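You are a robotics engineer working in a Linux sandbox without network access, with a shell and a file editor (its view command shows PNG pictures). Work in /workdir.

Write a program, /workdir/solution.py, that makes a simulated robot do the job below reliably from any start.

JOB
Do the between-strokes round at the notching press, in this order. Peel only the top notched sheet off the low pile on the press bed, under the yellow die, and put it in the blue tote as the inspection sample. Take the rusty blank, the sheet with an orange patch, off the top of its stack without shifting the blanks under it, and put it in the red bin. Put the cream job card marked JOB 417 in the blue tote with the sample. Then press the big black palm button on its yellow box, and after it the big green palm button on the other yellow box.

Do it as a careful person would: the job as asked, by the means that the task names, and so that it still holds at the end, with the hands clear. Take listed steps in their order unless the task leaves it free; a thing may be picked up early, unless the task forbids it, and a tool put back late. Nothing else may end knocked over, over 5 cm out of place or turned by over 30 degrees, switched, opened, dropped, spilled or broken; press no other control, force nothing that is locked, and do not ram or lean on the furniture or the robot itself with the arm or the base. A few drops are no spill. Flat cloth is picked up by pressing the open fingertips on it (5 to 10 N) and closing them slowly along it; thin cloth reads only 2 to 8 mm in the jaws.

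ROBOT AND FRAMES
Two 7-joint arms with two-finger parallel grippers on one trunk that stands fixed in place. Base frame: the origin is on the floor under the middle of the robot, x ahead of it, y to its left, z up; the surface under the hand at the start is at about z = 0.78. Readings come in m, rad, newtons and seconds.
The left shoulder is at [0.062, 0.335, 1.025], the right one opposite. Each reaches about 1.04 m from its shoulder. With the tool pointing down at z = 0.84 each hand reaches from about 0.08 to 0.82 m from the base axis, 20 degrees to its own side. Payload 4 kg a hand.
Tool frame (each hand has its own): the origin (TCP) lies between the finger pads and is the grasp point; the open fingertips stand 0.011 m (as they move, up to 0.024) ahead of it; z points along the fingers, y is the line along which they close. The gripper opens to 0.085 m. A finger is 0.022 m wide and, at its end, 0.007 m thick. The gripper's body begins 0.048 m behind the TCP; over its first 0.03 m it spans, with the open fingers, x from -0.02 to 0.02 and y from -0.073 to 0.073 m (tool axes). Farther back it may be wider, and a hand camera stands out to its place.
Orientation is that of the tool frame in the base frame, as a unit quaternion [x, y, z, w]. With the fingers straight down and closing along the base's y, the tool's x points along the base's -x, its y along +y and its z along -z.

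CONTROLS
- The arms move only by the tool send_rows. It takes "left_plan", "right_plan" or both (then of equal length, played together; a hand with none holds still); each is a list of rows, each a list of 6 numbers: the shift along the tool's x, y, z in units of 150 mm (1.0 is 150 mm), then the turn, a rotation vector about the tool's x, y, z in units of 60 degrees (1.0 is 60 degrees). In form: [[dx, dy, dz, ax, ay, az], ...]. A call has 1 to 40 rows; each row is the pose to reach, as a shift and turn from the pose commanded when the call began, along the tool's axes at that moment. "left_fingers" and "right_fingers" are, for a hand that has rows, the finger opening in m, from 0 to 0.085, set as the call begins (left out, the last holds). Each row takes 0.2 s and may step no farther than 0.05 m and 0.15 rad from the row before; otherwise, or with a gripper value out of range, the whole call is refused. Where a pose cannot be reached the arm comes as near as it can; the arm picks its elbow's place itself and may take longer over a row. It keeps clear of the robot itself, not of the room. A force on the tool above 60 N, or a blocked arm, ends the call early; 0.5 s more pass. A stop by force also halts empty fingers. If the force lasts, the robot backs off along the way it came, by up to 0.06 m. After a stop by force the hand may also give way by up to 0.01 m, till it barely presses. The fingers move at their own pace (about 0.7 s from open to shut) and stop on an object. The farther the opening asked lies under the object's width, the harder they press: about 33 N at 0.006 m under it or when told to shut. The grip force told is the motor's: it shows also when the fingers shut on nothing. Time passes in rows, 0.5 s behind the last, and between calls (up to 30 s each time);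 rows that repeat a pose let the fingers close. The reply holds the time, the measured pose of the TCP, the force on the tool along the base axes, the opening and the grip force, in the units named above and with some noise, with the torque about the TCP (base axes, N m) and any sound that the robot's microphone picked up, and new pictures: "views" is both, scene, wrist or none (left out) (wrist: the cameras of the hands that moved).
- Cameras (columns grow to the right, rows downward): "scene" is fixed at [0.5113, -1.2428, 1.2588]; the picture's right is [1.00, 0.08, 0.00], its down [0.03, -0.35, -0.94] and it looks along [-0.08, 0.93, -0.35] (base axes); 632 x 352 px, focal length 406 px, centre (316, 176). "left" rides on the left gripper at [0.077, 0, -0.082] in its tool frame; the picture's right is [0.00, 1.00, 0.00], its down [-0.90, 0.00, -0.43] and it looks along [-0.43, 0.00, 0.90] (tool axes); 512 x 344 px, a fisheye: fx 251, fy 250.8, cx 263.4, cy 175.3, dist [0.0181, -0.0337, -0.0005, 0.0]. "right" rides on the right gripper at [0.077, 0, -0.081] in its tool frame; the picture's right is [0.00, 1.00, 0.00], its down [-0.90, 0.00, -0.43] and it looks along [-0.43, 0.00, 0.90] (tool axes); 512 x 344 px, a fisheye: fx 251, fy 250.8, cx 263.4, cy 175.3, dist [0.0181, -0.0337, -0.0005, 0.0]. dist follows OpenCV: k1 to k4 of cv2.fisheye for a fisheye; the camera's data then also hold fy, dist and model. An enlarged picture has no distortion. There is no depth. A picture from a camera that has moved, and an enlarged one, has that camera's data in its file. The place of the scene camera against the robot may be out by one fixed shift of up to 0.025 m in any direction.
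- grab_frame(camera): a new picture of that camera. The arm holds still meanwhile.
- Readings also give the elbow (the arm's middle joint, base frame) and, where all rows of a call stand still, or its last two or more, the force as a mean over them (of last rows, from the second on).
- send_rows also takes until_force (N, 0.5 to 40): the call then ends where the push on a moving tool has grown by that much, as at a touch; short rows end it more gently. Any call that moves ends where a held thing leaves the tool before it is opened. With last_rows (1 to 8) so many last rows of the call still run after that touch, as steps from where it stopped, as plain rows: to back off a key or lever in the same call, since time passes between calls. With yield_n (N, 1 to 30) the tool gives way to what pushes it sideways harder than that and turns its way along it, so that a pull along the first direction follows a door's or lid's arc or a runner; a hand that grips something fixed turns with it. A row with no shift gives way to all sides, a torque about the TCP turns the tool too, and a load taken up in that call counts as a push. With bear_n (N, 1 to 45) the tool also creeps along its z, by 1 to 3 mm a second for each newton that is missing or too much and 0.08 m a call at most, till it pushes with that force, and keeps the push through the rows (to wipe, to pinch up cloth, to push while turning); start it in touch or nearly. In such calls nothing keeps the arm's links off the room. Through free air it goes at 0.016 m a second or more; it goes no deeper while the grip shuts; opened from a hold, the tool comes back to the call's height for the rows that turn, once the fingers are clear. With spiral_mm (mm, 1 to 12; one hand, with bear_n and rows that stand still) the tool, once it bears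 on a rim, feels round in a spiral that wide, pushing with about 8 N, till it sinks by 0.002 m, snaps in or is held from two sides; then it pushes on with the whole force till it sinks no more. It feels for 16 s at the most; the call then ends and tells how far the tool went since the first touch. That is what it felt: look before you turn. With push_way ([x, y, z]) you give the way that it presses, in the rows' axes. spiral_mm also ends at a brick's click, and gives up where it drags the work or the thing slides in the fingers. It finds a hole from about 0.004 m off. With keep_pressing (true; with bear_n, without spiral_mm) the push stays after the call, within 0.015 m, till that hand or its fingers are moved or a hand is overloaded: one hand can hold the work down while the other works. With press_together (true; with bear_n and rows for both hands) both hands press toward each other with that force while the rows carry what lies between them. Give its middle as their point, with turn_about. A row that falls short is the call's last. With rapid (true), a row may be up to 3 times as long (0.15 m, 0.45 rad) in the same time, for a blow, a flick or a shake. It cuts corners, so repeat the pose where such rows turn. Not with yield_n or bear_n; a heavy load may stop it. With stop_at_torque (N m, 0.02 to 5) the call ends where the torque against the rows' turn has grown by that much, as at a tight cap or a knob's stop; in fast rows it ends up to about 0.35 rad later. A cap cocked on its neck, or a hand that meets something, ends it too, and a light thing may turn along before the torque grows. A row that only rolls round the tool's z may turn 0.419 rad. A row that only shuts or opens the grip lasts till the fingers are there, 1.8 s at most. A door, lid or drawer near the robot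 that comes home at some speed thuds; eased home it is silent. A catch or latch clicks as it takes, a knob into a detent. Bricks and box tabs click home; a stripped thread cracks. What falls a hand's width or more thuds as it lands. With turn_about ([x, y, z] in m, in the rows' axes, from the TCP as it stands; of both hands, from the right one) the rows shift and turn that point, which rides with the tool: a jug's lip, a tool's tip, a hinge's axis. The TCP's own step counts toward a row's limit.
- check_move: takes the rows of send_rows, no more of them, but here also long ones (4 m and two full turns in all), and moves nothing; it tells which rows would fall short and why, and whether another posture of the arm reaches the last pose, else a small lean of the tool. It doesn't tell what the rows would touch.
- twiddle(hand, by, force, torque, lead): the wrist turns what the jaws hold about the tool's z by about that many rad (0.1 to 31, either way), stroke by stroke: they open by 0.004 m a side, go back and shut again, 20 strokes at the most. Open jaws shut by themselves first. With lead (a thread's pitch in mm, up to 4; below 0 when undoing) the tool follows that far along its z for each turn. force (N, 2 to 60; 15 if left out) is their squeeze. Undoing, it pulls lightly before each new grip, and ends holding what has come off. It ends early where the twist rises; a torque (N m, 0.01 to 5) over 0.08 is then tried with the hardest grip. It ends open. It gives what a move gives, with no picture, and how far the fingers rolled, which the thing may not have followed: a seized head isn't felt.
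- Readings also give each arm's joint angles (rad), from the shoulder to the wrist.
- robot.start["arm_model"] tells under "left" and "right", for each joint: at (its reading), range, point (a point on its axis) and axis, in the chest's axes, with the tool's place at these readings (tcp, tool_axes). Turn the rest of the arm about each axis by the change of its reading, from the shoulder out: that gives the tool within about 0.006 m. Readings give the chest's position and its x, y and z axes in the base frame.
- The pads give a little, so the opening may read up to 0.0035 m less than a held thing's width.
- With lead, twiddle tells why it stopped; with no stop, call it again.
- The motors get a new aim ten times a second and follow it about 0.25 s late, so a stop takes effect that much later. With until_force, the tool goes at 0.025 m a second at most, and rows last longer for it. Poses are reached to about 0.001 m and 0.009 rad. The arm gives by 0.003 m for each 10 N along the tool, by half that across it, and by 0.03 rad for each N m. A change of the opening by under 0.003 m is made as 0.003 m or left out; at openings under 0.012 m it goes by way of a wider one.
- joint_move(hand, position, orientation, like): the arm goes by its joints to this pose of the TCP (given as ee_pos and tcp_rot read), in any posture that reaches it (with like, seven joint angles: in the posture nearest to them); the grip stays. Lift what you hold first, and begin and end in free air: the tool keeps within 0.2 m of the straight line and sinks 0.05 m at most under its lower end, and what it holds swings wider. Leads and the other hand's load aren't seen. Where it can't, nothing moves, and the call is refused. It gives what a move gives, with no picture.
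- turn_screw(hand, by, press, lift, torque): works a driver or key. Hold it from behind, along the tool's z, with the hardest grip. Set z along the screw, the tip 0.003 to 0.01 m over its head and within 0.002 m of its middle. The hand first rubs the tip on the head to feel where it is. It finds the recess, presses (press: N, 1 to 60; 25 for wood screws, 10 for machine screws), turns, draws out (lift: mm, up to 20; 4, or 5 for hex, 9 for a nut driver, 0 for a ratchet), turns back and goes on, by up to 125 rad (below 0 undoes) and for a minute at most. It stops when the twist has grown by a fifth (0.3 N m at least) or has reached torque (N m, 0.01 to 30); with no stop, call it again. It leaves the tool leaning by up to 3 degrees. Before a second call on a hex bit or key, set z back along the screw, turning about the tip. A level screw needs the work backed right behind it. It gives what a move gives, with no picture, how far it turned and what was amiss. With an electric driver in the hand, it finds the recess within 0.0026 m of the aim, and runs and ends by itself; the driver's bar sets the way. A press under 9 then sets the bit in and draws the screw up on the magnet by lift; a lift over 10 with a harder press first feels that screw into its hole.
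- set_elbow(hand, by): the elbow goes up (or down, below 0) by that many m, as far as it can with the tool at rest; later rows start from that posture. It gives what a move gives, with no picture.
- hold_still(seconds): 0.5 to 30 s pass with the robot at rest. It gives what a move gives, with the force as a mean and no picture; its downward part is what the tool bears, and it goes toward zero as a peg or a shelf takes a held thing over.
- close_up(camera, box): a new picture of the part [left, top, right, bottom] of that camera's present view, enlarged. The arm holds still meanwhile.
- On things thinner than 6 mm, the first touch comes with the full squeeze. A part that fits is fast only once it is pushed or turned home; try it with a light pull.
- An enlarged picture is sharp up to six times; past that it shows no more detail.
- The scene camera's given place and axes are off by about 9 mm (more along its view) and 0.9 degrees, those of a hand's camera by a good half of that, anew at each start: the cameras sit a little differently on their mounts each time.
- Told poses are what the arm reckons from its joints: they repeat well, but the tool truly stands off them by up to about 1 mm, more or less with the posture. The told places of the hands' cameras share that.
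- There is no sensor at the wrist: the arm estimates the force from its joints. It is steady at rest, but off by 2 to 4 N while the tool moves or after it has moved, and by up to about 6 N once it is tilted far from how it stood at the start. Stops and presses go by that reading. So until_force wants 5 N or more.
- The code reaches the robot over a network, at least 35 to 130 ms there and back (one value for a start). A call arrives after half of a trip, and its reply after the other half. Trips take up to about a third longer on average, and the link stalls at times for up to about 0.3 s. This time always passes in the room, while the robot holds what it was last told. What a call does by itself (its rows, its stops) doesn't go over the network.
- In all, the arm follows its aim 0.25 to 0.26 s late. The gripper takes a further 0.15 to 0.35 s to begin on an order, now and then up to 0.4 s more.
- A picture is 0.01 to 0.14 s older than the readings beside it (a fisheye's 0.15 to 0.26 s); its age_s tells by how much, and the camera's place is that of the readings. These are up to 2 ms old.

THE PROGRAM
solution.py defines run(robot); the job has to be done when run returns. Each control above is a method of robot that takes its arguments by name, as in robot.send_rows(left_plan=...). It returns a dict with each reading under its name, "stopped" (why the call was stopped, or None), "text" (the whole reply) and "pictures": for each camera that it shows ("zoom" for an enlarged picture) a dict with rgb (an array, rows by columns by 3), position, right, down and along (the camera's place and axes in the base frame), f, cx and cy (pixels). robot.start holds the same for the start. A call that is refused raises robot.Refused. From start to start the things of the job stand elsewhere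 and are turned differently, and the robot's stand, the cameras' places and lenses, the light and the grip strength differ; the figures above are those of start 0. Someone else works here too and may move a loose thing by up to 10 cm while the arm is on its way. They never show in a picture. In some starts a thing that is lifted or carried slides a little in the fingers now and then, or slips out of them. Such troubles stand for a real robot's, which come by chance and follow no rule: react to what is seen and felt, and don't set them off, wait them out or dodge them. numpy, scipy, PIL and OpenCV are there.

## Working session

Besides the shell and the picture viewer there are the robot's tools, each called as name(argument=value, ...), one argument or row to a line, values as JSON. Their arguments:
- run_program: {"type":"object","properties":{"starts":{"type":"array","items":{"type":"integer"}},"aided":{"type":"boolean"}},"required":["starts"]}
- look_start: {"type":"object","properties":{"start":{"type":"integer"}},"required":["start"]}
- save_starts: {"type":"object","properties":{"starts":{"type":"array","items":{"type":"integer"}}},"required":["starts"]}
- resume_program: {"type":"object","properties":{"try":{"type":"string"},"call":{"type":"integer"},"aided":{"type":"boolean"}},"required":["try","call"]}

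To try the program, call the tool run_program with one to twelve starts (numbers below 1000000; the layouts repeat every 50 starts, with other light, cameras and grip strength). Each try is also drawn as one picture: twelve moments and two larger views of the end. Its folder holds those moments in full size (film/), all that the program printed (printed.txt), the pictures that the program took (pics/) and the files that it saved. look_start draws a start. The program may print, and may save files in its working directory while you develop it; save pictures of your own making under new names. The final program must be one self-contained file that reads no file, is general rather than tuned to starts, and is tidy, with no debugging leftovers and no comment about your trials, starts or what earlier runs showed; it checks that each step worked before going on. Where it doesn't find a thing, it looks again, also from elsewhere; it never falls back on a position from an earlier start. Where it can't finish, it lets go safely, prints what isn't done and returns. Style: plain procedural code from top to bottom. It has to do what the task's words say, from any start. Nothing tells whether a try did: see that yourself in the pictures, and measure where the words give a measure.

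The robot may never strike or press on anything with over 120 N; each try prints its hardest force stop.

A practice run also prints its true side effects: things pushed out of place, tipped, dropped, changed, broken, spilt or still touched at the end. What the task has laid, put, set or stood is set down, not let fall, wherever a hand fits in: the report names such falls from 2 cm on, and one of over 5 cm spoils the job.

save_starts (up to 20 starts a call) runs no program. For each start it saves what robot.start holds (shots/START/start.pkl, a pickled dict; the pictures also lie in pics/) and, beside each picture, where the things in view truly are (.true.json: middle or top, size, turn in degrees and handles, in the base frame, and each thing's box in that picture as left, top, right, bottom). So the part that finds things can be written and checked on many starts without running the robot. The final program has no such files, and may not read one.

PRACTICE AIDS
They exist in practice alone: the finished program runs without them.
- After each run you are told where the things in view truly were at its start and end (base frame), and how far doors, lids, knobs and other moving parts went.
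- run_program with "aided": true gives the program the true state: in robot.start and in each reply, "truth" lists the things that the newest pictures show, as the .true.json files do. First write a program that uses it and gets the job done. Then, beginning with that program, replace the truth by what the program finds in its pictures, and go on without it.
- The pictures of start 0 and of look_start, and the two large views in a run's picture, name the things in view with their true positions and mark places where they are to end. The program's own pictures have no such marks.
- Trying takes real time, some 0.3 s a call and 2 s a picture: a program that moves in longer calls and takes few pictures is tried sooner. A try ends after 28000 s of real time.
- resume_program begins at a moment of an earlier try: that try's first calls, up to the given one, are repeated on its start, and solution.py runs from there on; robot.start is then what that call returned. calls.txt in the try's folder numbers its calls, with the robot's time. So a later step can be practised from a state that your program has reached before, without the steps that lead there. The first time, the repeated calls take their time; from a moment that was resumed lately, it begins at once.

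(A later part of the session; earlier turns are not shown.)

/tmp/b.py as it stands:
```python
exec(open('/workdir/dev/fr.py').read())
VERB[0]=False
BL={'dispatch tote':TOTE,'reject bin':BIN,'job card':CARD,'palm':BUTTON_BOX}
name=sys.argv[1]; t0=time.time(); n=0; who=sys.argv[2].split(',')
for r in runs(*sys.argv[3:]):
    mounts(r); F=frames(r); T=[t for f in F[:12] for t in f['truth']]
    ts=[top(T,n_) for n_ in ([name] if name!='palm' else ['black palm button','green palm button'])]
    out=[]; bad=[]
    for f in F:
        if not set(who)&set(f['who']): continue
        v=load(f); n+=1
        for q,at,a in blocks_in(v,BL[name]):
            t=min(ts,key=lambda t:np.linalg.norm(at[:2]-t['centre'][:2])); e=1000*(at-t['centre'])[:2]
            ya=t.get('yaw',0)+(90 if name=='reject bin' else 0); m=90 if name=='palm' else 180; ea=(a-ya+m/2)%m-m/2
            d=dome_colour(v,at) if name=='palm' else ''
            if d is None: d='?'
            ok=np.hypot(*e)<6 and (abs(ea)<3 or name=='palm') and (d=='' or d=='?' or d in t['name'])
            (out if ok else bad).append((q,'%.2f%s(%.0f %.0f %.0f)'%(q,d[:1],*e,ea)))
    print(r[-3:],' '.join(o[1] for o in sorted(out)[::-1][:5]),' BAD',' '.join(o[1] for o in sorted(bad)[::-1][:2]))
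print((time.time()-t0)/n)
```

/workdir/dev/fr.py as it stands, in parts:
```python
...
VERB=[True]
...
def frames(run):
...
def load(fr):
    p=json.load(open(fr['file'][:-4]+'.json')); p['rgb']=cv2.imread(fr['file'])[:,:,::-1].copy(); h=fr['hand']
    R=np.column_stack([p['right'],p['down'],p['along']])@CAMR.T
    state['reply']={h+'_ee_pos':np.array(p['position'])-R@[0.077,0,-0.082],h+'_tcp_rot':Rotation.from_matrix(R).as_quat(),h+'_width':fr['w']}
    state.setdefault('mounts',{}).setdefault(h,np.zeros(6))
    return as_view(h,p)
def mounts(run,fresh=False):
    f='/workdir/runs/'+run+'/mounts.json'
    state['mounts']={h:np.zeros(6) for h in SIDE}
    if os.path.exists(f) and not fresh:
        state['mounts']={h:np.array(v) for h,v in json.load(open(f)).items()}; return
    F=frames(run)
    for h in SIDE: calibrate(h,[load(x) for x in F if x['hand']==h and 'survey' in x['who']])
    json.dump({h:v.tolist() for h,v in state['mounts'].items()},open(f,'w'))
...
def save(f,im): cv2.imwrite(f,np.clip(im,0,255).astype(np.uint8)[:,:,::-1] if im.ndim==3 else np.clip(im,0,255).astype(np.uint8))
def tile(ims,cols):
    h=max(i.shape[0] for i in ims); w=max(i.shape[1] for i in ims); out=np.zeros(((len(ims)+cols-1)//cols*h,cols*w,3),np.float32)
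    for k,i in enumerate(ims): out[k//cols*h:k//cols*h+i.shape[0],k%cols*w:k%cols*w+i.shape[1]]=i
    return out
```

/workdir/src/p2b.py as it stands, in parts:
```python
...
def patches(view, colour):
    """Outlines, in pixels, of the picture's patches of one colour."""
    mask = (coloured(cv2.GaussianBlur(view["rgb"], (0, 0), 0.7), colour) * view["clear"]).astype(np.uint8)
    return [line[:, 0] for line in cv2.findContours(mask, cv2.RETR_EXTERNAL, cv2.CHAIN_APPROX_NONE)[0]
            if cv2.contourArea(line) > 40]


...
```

```bash
cd /workdir; python3 /tmp/b.py "job card" survey,look_from 025 034 | cut -c1-130;  python3 /tmp/b.py "palm" find_button,press_button 025 034 | cut -c1-130; python3 /tmp/b.py "palm" survey 025_start1[01] 034 | cut -c1-130
```

```text
102 0.98(1 -2 1) 0.93(0 -2 0) 0.92(-0 -3 -0) 0.89(-1 -3 -1) 0.52(0 -1 0)  BAD 0.64(243 262 88) 0.50(350 -442 -1)
108 0.99(0 -3 -0) 0.99(1 -2 0) 0.97(0 -3 -0) 0.95(0 -4 -1) 0.76(-1 -3 -0)  BAD 0.70(251 505 -89) 0.57(251 -233 -3)
111 0.98(-0 -1 1) 0.98(-1 -2 -0) 0.98(-0 -2 0) 0.96(-1 -1 0) 0.76(-1 -3 0)  BAD 0.66(243 503 -89) 0.54(272 -289 -1)
116 0.98(-2 0 -0) 0.85(-1 1 -0) 0.79(-2 -1 0) 0.66(-2 1 1) 0.27(-4 1 -2)  BAD 0.56(249 -492 -4) 0.43(403 201 2)
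124 0.98(1 -1 1) 0.95(-0 -2 -1) 0.71(-1 -2 -1) 0.65(-3 -0 1) 0.63(2 -2 -0)  BAD 0.54(353 -505 -1) 0.41(272 -592 -1)
127 0.96(-1 -4 0) 0.86(-1 -3 0) 0.74(-1 -2 -0) 0.49(-2 -4 -1) 0.28(-4 -4 -2)  BAD 0.61(241 152 -89) 0.41(279 -559 81)
128 0.99(-0 -0 0) 0.99(-1 -1 -0) 0.98(-1 -1 0) 0.94(-2 -2 0) 0.85(1 -3 1)  BAD 0.35(346 899 4) 0.32(345 890 -86)
133 0.99(0 1 0) 0.99(-0 0 -0) 0.95(-1 -1 -0) 0.49(-0 1 1) 0.47(0 5 1)  BAD 0.96(-1 7 -0) 0.75(1 6 0)
138 0.96(2 1 0) 0.96(3 -2 1) 0.90(0 -1 0) 0.83(-1 2 1) 0.72(2 -0 -0)  BAD 0.55(307 -677 -21) 0.52(249 -536 -4)
141 0.98(1 -1 0) 0.98(-0 -3 -0) 0.97(0 -1 0) 0.73(-1 -2 -0) 0.51(-2 5 0)  BAD 0.67(320 615 9) 0.60(348 -681 -1)
142 0.99(-1 -1 -1) 0.99(-1 -1 -0) 0.98(-1 -2 0) 0.81(-2 -3 1) 0.76(-0 -0 0)  BAD 0.61(250 -224 -3) 0.58(247 513 -83)
149 0.99(-1 -0 0) 0.97(-1 -5 -0) 0.76(-1 -1 1) 0.49(-2 -1 1) 0.33(-4 -4 -2)  BAD 0.64(240 160 89) 0.62(347 -793 -4)
161 0.99(-1 -1 0) 0.98(-0 -2 -0) 0.98(0 -2 1) 0.96(-0 -1 -0) 0.95(-1 -2 0)  BAD 0.56(279 -370 1) 0.51(278 -371 1)
188 0.98(0 -0 -0) 0.98(-0 0 0) 0.98(-1 -1 0) 0.92(-1 -1 -0) 0.88(-2 -1 1)  BAD 0.79(241 197 -90) 0.58(359 -519 -3)
191 0.97(-1 -0 0) 0.94(0 1 1) 0.91(-0 -2 0) 0.75(-1 -0 0) 0.74(-1 -1 -1)  BAD 0.68(246 -582 -2) 0.67(383 -554 -19)
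0.2407176286144986
102   BAD 
108 0.93b(1 -3 -0) 0.89g(2 -3 -1)  BAD 0.28b(0 -19 -4) 0.15?(11 42 42)
111   BAD 
116 0.96b(-1 1 -0) 0.92g(0 0 -0) 0.31b(-0 -0 -11)  BAD 0.49?(-3 37 -4)
124 0.93g(1 -2 -1) 0.88b(2 -2 -0)  BAD 0.32b(3 -23 -13) 0.23?(12 37 -32)
127 0.97b(-1 -2 0) 0.97g(0 -1 0)  BAD 0.37?(9 -53 35) 0.33?(10 33 34)
128 0.95b(1 -2 -0) 0.93g(0 -3 0)  BAD 0.31?(7 18 19) 0.30b(3 -25 -18)
133 0.96b(2 0 -0) 0.94g(3 -0 -1)  BAD 0.34?(11 37 -44) 0.30?(13 -47 41)
138   BAD 
141   BAD 
142 0.94b(0 -1 0) 0.93g(1 -2 -0)  BAD 0.15?(-2 15 -1)
149 0.98b(-1 -2 -0) 0.95g(-0 -2 -0)  BAD 0.26b(-5 -8 3) 0.20?(29 -6 5)
161 0.96b(4 -3 -1) 0.68g(4 -3 -1) 0.58g(4 -3 -1) 0.54g(4 -3 -0)  BAD 0.49g(0 18 -1) 0.31b(7 -30 -13)
188   BAD 
191   BAD 
0.10678889751434326
102 0.83g(0 -4 1) 0.82g(1 -1 1) 0.75g(1 0 1) 0.73b(-1 -4 1) 0.72g(1 1 -0)  BAD 0.62b(-4 -7 -5) 0.51?(-106 -502 2)
108 0.84b(1 -3 -0) 0.80g(1 -3 1) 0.78g(1 -2 1) 0.78g(1 -2 -1) 0.65b(1 -2 -2)  BAD 0.79g(1 -7 2) 0.72b(1 -14 3)
111 0.83g(1 -4 1) 0.80g(1 -1 2) 0.78b(-0 -1 -1) 0.76g(0 -0 0) 0.72g(1 0 1)  BAD 0.61b(-3 -7 -1) 0.59b(-5 -6 -8)
116 0.81g(-1 1 1) 0.80g(-1 1 1) 0.80g(-1 -3 2) 0.72b(-2 -4 2) 0.69b(-1 2 -1)  BAD 0.68g(-2 17 -5) 0.57?(-103 -496 -2)
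161 0.77g(0 -2 1) 0.76b(1 -2 1) 0.76g(-1 3 2) 0.67g(-1 2 -1) 0.62g(-1 -1 1)  BAD 0.59?(3 38 8) 0.56?(-101 -502 7)
188 0.76g(-1 -1 -1)  BAD 0.73b(-9 1 -2) 0.69?(-110 -496 1)
191 0.73b(-0 2 -3) 0.63g(-2 1 2) 0.61g(-1 0 -1) 0.59g(-1 1 1) 0.38g(-3 -3 3)  BAD 0.61?(-109 -510 -0) 0.52?(-94 -494 0)
0.13481106541373514
```

```bash
cd /workdir; cat > /tmp/a.py <<'E'
exec(open('/workdir/dev/fr.py').read())
VERB[0]=False
ims=[]
def show(v):
    im=np.clip(v['rgb'],0,255).copy()
    for col,c in (('yellow',(0,0,255)),('red',(0,255,255)),('blue',(255,255,0)),('orange',(0,255,0))):
        cv2.drawContours(im,[l[:,None] for l in patches(v,col)],-1,c,1)
    cv2.drawContours(im,cv2.findContours(v['clear'].astype(np.uint8),cv2.RETR_LIST,cv2.CHAIN_APPROX_NONE)[0],-1,(255,0,255),1)
    return im
for a in sys.argv[1:]:
    r,ks=a.split(':'); mounts(r); F=frames(r)
    ims+=[show(load(F[int(k)])) for k in ks.split(',')]
save('/tmp/m.png',tile(ims,3))
E
python3 /tmp/a.py 034_start188:0,2,9 034_start161:-6,-7,-8
```

```text
(no output)
```

View /tmp/m.png

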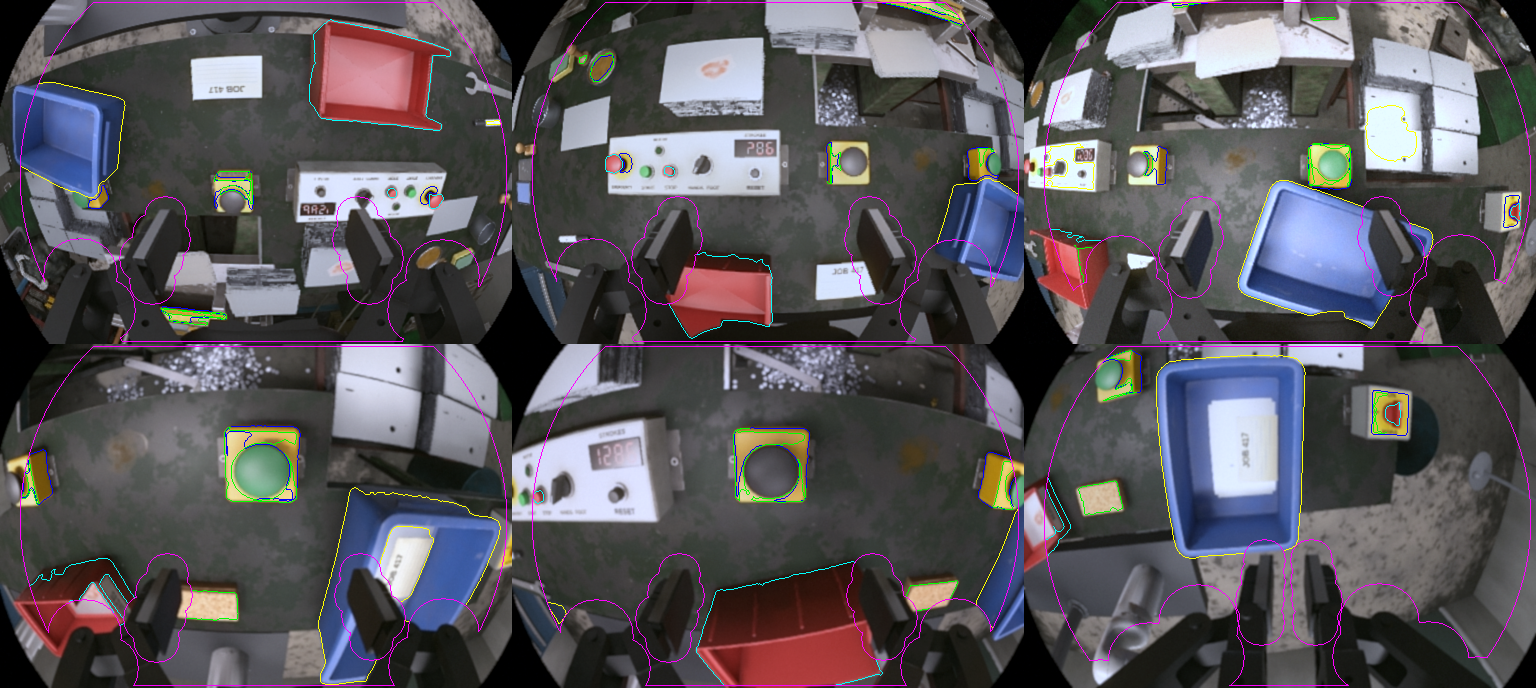

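```bash
cd /workdir; cat dev/mk.sh; wc -l src/*.py; cat src/p1.py
```

```text
#!/bin/bash
cd /workdir/src
case $1 in
 dev) cat p1.py p2a.py p2b.py p3.py shim.py $2 > ../solution.py;;
 final) cat p1.py p2a.py p2b.py p3.py | grep -v '^ *note(' > ../solution.py;;
esac
  365 src/p1.py
   24 src/p2_truth.py
  136 src/p2a.py
  220 src/p2b.py
  341 src/p3.py
   41 src/shim.py
   25 src/t1.py
   10 src/t2.py
   21 src/t3.py
 1183 total
"""The between-strokes round at the notching press.

Each flat thing is slid part way off its support, pinched by its faces, tilted up
about its far edge and set down in its box. Then the two palm buttons are pressed.
Lengths are in metres and angles in degrees; a pose is (position, rotation matrix).
"""
import itertools

import cv2
import numpy as np
from scipy.optimize import least_squares, minimize
from scipy.spatial.transform import Rotation

UP = np.array([0.0, 0.0, 1.0])
SIDE = {"left": 1, "right": -1}
DIRECTIONS = np.array([np.cos(np.arange(72) * np.pi / 36), np.sin(np.arange(72) * np.pi / 36)])
BENCH = 0.78
TRAVEL_HEIGHT = 1.13
BUTTON_TOP = 0.857

# The flat things. top: the height where it lies. edges: the headings to come from.
# standoff, lean, spread: the hand's distance, pitch and opening as it looks and slides.
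# spot, press, slide: where and how hard the fingertips bear, and how far they draw it.
# depth, pitches, preload: reach of the pads over the edge, their slopes, their first push.
STEEL = dict(size=(0.185, 0.12), edges=(0,), standoff=0.136, lean=55, spread=0.085, spot=-0.003, press=7,
             depth=0.031, pitches=(41, 44, 47), preload=0.007, thickest=0.0012)
SHEET = dict(STEEL, name="notched sheet", top=0.787, slide=0.046, pitches=(43, 45, 47),
             hands=("right", "left"), least=0.3)
BLANK = dict(STEEL, name="rusty blank", top=0.8805, slide=0.037, hands=("left",), least=0.5)
CARD = dict(name="job card", size=(0.127, 0.076), top=0.812, edges=(0, 90, 180, 270), hands=("right", "left"),
            standoff=0.09, lean=70, spread=0.03, spot=0.008, press=5, slide=0.017,
            depth=0.021, pitches=(46, 50), preload=0.002, thickest=0.005,
            colour="white", bottom=0.81, foot=(0.127, 0.076), rounding=0.002, least=0.8)

# The boxes: outer size at the top and at the foot, corner radius, and inner mouth and floor.
TOTE = dict(name="blue tote", colour="blue", top=0.90, bottom=BENCH, size=(0.299, 0.199), foot=(0.275, 0.175),
            rounding=0.018, least=0.45, mouth=(0.272, 0.173), floor=(0.27, 0.166))
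BIN = dict(name="red bin", colour="red", top=0.905, bottom=BENCH, size=(0.235, 0.15), foot=(0.225, 0.14),
           rounding=0.004, least=0.5, mouth=(0.22, 0.141), floor=(0.22, 0.136))
BUTTON_BOX = dict(name="button box", colour="yellow", top=0.835, bottom=BENCH, size=(0.075, 0.075),
                  foot=(0.075, 0.075), rounding=0.006, least=0.4)

# Fixed furniture to keep off, as x and y spans from the black palm button and a z span.
FURNITURE = [
    ((-0.34, 0.07), (-1.2, 1.0), (0.70, BENCH)),     # bench
    ((-0.05, 0.05), (0.14, 0.50), (BENCH, 0.84)),    # control box
    ((-0.032, -0.008), (0.163, 0.187), (0.84, 0.857)),  # reset button
    ((-0.023, 0.013), (0.252, 0.288), (0.84, 0.871)),  # mode selector
    ((-0.03, 0.0), (0.32, 0.40), (0.84, 0.857)),     # stop and start buttons
    ((-0.025, 0.025), (0.425, 0.475), (0.84, 0.885)),  # emergency stop
    ((-0.15, -0.06), (-0.91, -0.81), (BENCH, 0.88)),  # mains isolator
    ((0.331, 0.8), (-0.45, 0.05), (0.877, 1.7)),     # die and ram
    ((0.22, 0.8), (-0.7, -0.35), (1.2, 2.0)),        # flywheel
    ((-0.05, 0.09), (0.8, 0.96), (BENCH, 1.05)),     # bottle
]
# The robot's own arm columns and mast, in the base frame.
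COLUMNS = [((0.0, 0.12), (0.27, 0.39), (0.7, 1.1)), ((0.0, 0.12), (-0.39, -0.27), (0.7, 1.1)),
           ((-0.10, -0.02), (-0.04, 0.04), (0.7, 1.6))]

# Where a hand looks over the bench from: x, y to its own side, z, heading and pitch.
OUTLOOKS = [(0.47, 0.22, 1.17, 0, 62), (0.44, 0.52, 1.17, 0, 72), (0.36, 0.06, 1.17, 0, 62),
            (0.42, 0.30, 1.14, 90, 80), (0.42, 0.42, 1.14, -80, 80), (0.34, 0.40, 1.20, 0, 60)]

state = {}   # the robot, its last reply and the hand cameras' mounts
places = {}  # name -> (position, heading of the long side) as last seen


# ---------------------------------------------------------------- geometry

def heading(angle):
    return np.array([np.cos(np.radians(angle)), np.sin(np.radians(angle)), 0.0 * angle])


def turned(axis, angle):
    return Rotation.from_rotvec(np.multiply(axis, np.radians(angle))).as_matrix()


def tilted(angle, tilt):
    """Axes (ahead, left, normal) of a plane that slopes down towards a heading."""
    return turned(UP, angle) @ turned([0, 1, 0], tilt)


def camera_up(angle, pitch):
    """Tool rotation that points along a heading, pitched down, with the camera on top."""
    return tilted(angle, pitch) @ np.array([[0, 0, 1], [0, -1, 0], [1, 0, 0]])


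def tip_ahead(opening):
    """How far the fingertips stand ahead of the TCP at this opening."""
    return np.sqrt(0.0575 ** 2 - (opening / 2 - 0.0056) ** 2) - 0.033


def raised(pose, height):
    return pose[0] + height * UP, pose[1]


def between(start, stops, step, turn):
    """Poses from start through the stops, at most step (m) and turn (rad) apart."""
    poses = []
    for (p, a), (q, b) in zip([start] + stops, stops):
        twist = Rotation.from_matrix(a.T @ b).as_rotvec()
        count = int(np.ceil(max(np.linalg.norm(q - p) / step, np.linalg.norm(twist) / turn, 1)))
        for share in np.arange(1, count + 1) / count:
            poses.append((p + (q - p) * share, a @ Rotation.from_rotvec(twist * share).as_matrix()))
    return poses


# ---------------------------------------------------------------- clearance

def hand_balls(opening):
    """Spheres (x, y, z, radius) in the tool frame that cover the hand and wrist."""
    tip, bend = tip_ahead(opening), 0.8 * (1 - opening / 0.085)
    link = np.array([opening / 2 + 0.0245, tip - 0.051])
    knuckle = np.array([0.0306 + 0.0315 * np.cos(bend) + 0.0038 * np.sin(bend),
                        -0.0835 + 0.0315 * np.sin(bend) - 0.0038 * np.cos(bend)])
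    balls = [(0, 0, z, 0.04) for z in (-0.09, -0.115, -0.14)]
    balls += [(0, 0, z, 0.047) for z in (-0.18, -0.22, -0.26, -0.31)]
    balls += [(0.082, 0, -0.088, 0.024), (-0.048, 0, -0.09, 0.026),
              (0.06, 0.027, -0.152, 0.024), (0.06, -0.027, -0.152, 0.024)]
    for sx, sy in itertools.product((-1, 1), repeat=2):
        balls += [(sx * 0.007, sy * (opening / 2 + 0.004), tip - back, 0.004) for back in (0.004, 0.018, 0.033)]
        balls += [(sx * 0.011, sy * y, z, 0.009) for y, z in (link, (link + knuckle) / 2, knuckle)]
    return np.array(balls)


def obstacles(target):
    """Blocks (origin, heading, spans) for the furniture, buttons and box walls found so far."""
    blocks = [(np.zeros(3), 0, spans) for spans in COLUMNS]
    if "black" in places:
        blocks += [(places["black"][0] * [1, 1, 0], 0, spans) for spans in FURNITURE]
    for colour in {"black", "green"} & set(places) - {target}:
        blocks.append((places[colour][0] * [1, 1, 0], 0, ((-0.04, 0.04), (-0.04, 0.04), (BENCH, BUTTON_TOP))))
    for box in (TOTE, BIN):
        if box["name"] in places:
            at, angle = places[box["name"]]
            (a, b), (c, d) = np.divide(box["mouth"], 2), np.divide(box["size"], 2)
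            walls = [((a, c), (-d, d)), ((-c, -a), (-d, d)), ((-c, c), (b, d)), ((-c, c), (-d, -b))]
            blocks += [(at * [1, 1, 0], angle, wall + ((BENCH, box["top"]),)) for wall in walls]
    return blocks


def clearance(poses, opening, loaded=False, target=None):
    """Smallest gap between the hand at these poses, loaded or not, and any obstacle but its target."""
    balls = np.vstack([hand_balls(opening)] + [(0, 0, 0.04, 0.13)] * loaded)
    points = np.array([p + balls[:, :3] @ rotation.T for p, rotation in poses])
    gap = 1.0
    for origin, angle, spans in obstacles(target):
        low, high = np.transpose(spans)
        local = (points - origin) @ turned(UP, angle)
        outside = np.maximum(low - local, local - high)
        distance = np.linalg.norm(np.maximum(outside, 0), axis=2) + np.minimum(outside.max(axis=2), 0)
        gap = min(gap, (distance - balls[:, 3]).min())
    return gap


def crowding(gap):
    """Cost of passing an obstacle this closely."""
    return np.inf if gap < 0.003 else 100 * max(0.012 - gap, 0)


# ---------------------------------------------------------------- arm model

def forward(hand, joints):
    """Tool positions and rotations, joint points and joint axes for a batch of postures."""
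    model = state["robot"].start["arm_model"][hand]
    rotation = np.tile(np.eye(3), (len(joints), 1, 1))
    shift = np.tile(state["robot"].start["chest position"], (len(joints), 1))
    points, axes = [], []
    for i, (axis, point) in enumerate(zip(np.array(model["axis"]), np.array(model["point"]))):
        points.append(rotation @ point + shift)
        axes.append(rotation @ axis)
        step = Rotation.from_rotvec(np.outer(joints[:, i] - model["at"][i], axis)).as_matrix()
        shift = shift + np.einsum("nij,nj->ni", rotation, point - step @ point)
        rotation = rotation @ step
    return (rotation @ model["tcp"] + shift, rotation @ np.transpose(model["tool_axes"]),
            np.stack(points, 1), np.stack(axes, 1))


def joint_limits(hand):
    return np.transpose(state["robot"].start["arm_model"][hand]["range"])


def inverse(hand, joints, pose, rounds):
    """Damped least squares from a batch of postures to a pose; also tells which arrived."""
    for _ in range(rounds):
        tcp, rotation, points, axes = forward(hand, joints)
        twist = Rotation.from_matrix(pose[1] @ rotation.transpose(0, 2, 1)).as_rotvec()
        error = np.hstack([pose[0] - tcp, 0.3 * twist])
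        rates = np.concatenate([np.cross(axes, tcp[:, None] - points), 0.3 * axes], axis=2)
        step = rates @ np.linalg.solve(rates.transpose(0, 2, 1) @ rates + 1e-3 * np.eye(6), error[..., None])
        step = step[..., 0] / np.maximum(1, 2 * np.abs(step).max(axis=1))
        joints = np.clip(joints + step, *joint_limits(hand))
    return joints, np.linalg.norm(error, axis=1) < 0.002


def strain(hand, joints):
    """Cost of postures near joint limits, twisted, with a straight wrist or a low or inward elbow."""
    low, high = joint_limits(hand)
    room = np.minimum(joints - low, high - joints) * [1, 1, 1, 2, 1, 1, 1]
    elbow = forward(hand, joints)[2][:, 3]
    return (10 * (np.maximum(0.5 - room, 0) ** 2).sum(axis=1) + 2 * np.maximum(0.4 - np.abs(joints[:, 5]), 0)
            + 10 * np.maximum(1.27 - elbow[:, 2], 0) + 5 * np.maximum(0.2 - SIDE[hand] * elbow[:, 1], 0)
            + 10 * np.maximum(-0.05 - elbow[:, 0], 0) + 0.8 * joints[:, 2] ** 2)


def postures(hand, poses):
    """(cost, joints) at the first pose from which the other poses can be followed, cheapest first."""
    now = np.array(state["reply"][hand + "_joint angles"])
    seeds = np.random.default_rng(0).uniform([-1.5, 0, -1, 0.6, -1, 0.5, -3], [1.5, 1, 1, 2, 1, 1.8, 3], (50, 7))
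    first, arrived = inverse(hand, np.vstack([now, seeds]), poses[0], 25)
    first = joints = first[arrived]
    if not len(first):
        return []
    cost = strain(hand, first) + 1.5 * (first[:, 5] < 0)
    for stop in between(poses[0], poses[1:], 0.08, 0.35):
        joints, arrived = inverse(hand, joints, stop, 4)
        cost = np.where(arrived, np.maximum(cost, strain(hand, joints)), np.inf)
    cost += 0.1 * np.linalg.norm(first - now, axis=1)
    return [(cost[i], first[i]) for i in np.argsort(cost) if np.isfinite(cost[i])]


# ---------------------------------------------------------------- motion

def call(control, **arguments):
    """Use a control; readings that its reply lacks are kept from the one before."""
    state["reply"] = {**state["reply"], **getattr(state["robot"], control)(**arguments)}
    return state["reply"]


def tool(hand):
    reply = state["reply"]
    return np.array(reply[hand + "_ee_pos"]), Rotation.from_quat(reply[hand + "_tcp_rot"]).as_matrix()


def opening(hand):
    return state["reply"][hand + "_width"]


def holding(hand):
    return 0.0003 < opening(hand) < 0.005


def as_rows(start, poses):
    origin, axes = start
    return [np.r_[axes.T @ (p - origin) / 0.15,
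                  Rotation.from_matrix(axes.T @ rotation).as_rotvec(degrees=True) / 60].tolist()
            for p, rotation in poses]


def send(hand, stops, step=0.035, settle=1, fingers=None, start=None, **options):
    """Send rows through the stops; start is the commanded pose if the arm is held off it.

    Returns why the robot stopped early, or None.
    """
    start = start or tool(hand)
    poses = between(start, stops, step, 0.11) + [stops[-1]] * settle
    if fingers is not None:
        options[hand + "_fingers"] = float(fingers)
    while poses:
        batch, poses = poses[:26], poses[26:]
        stopped = call("send_rows", **{hand + "_plan": as_rows(start, batch)}, **options)["stopped"]
        if stopped:
            return stopped
        start = batch[-1]
    return None


def move(hand, stops, **options):
    """Move through free air and make sure of arriving."""
    stopped = send(hand, stops, **options)
    if not stopped and np.linalg.norm(tool(hand)[0] - stops[-1][0]) > 0.0015:
        stopped = send(hand, stops[-1:])
    if stopped or np.linalg.norm(tool(hand)[0] - stops[-1][0]) > 0.006:
        raise RuntimeError(f"the {hand} hand did not arrive ({stopped or 'out of reach'})")


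def touch(hand, pose, above, below):
    """Go down slowly to a touch that must come near the pose; tell how far above it that was."""
    for _ in range(3):
        stopped = send(hand, [raised(pose, -below - 0.008)], step=0.002, settle=0, until_force=5)
        height = tool(hand)[0][2] - pose[0][2]
        if not stopped or height < -below:
            break
        if height < above:
            return height
    raise RuntimeError(f"the {hand} hand felt no touch where it should")


def pose_of(hand, joints):
    tcp, rotation, _, _ = forward(hand, joints[None])
    return tcp[0], rotation[0]


def joints_to(hand, joints, halvings=3):
    """Go to a posture; a move that the robot refuses is made in halves."""
    at, rotation = pose_of(hand, joints)
    try:
        stopped = call("joint_move", hand=hand, position=at.tolist(), like=joints.tolist(),
                       orientation=Rotation.from_matrix(rotation).as_quat().tolist())["stopped"]
    except state["robot"].Refused as refusal:
        if not halvings:
            raise RuntimeError(f"the {hand} arm's move was refused ({refusal})") from None
        joints_to(hand, (joints + state["reply"][hand + "_joint angles"]) / 2, halvings - 1)
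        joints_to(hand, joints, halvings - 1)
    else:
        if stopped:
            raise RuntimeError(f"the {hand} arm was stopped on its way ({stopped})")


def can_swing(hand, start, end):
    """Whether the hand stays high and clear on the straight way between two postures."""
    tcp, rotation, _, _ = forward(hand, np.linspace(start, end, 20)[1:])
    return (tcp[:, 2].min() > 1.05 and rotation[:, 2, 2].max() < 0.2
            and clearance(list(zip(tcp, rotation)), 0.085, holding(hand)) > 0.02)


def route(hand, poses):
    """Postures that lead to the first pose and suit the others.

    Where the straight way is blocked, the wrist is turned over at the resting place.
    """
    now = np.array(state["reply"][hand + "_joint angles"])
    rest = postures(hand, [rest_pose(hand)])[0][1]
    goals = [joints for _, joints in postures(hand, poses)]
    for group, count in itertools.product((goals[:5], goals[5:25]), range(4)):
        for goal in group:
            for stops in itertools.combinations([np.r_[rest[:4], now[4:]], rest, np.r_[rest[:4], goal[4:]]], count):
                way = [now, *stops, goal]
                if all(can_swing(hand, start, end) for start, end in zip(way, way[1:])):
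                    return way[1:]
    raise RuntimeError(f"the {hand} arm found no way to its work")


def travel(hand, poses):
    """Rise, and go by the joints to the first pose, in a posture that suits the others as well."""
    rise(hand)
    for joints in route(hand, poses):
        joints_to(hand, joints)


def rest_pose(hand):
    return np.array([0.25, 0.66 * SIDE[hand], 1.18]), camera_up(60 * SIDE[hand], 80)


def overhead(hand, pose):
    """The pose at travelling height, back from the press and leaning as the arm finds easy."""
    at = np.array([min(pose[0][0], 0.55), pose[0][1], TRAVEL_HEIGHT])
    easy = 0.8 * (at - [0.06, 0.33 * SIDE[hand], TRAVEL_HEIGHT]) - UP
    return at, Rotation.align_vectors([easy], [pose[1][:, 2]])[0].as_matrix() @ pose[1]


def rise(hand):
    """Take the hand up to travelling height."""
    now = tool(hand)
    if now[0][2] < TRAVEL_HEIGHT - 0.02:
        move(hand, [raised(now, 0.03), overhead(hand, now)])


def use_only(hand):
    """Put the other arm to rest."""
    other = "left" if hand == "right" else "right"
    if np.linalg.norm(tool(other)[0] - rest_pose(other)[0]) > 0.03:
        travel(other, [rest_pose(other)])
```

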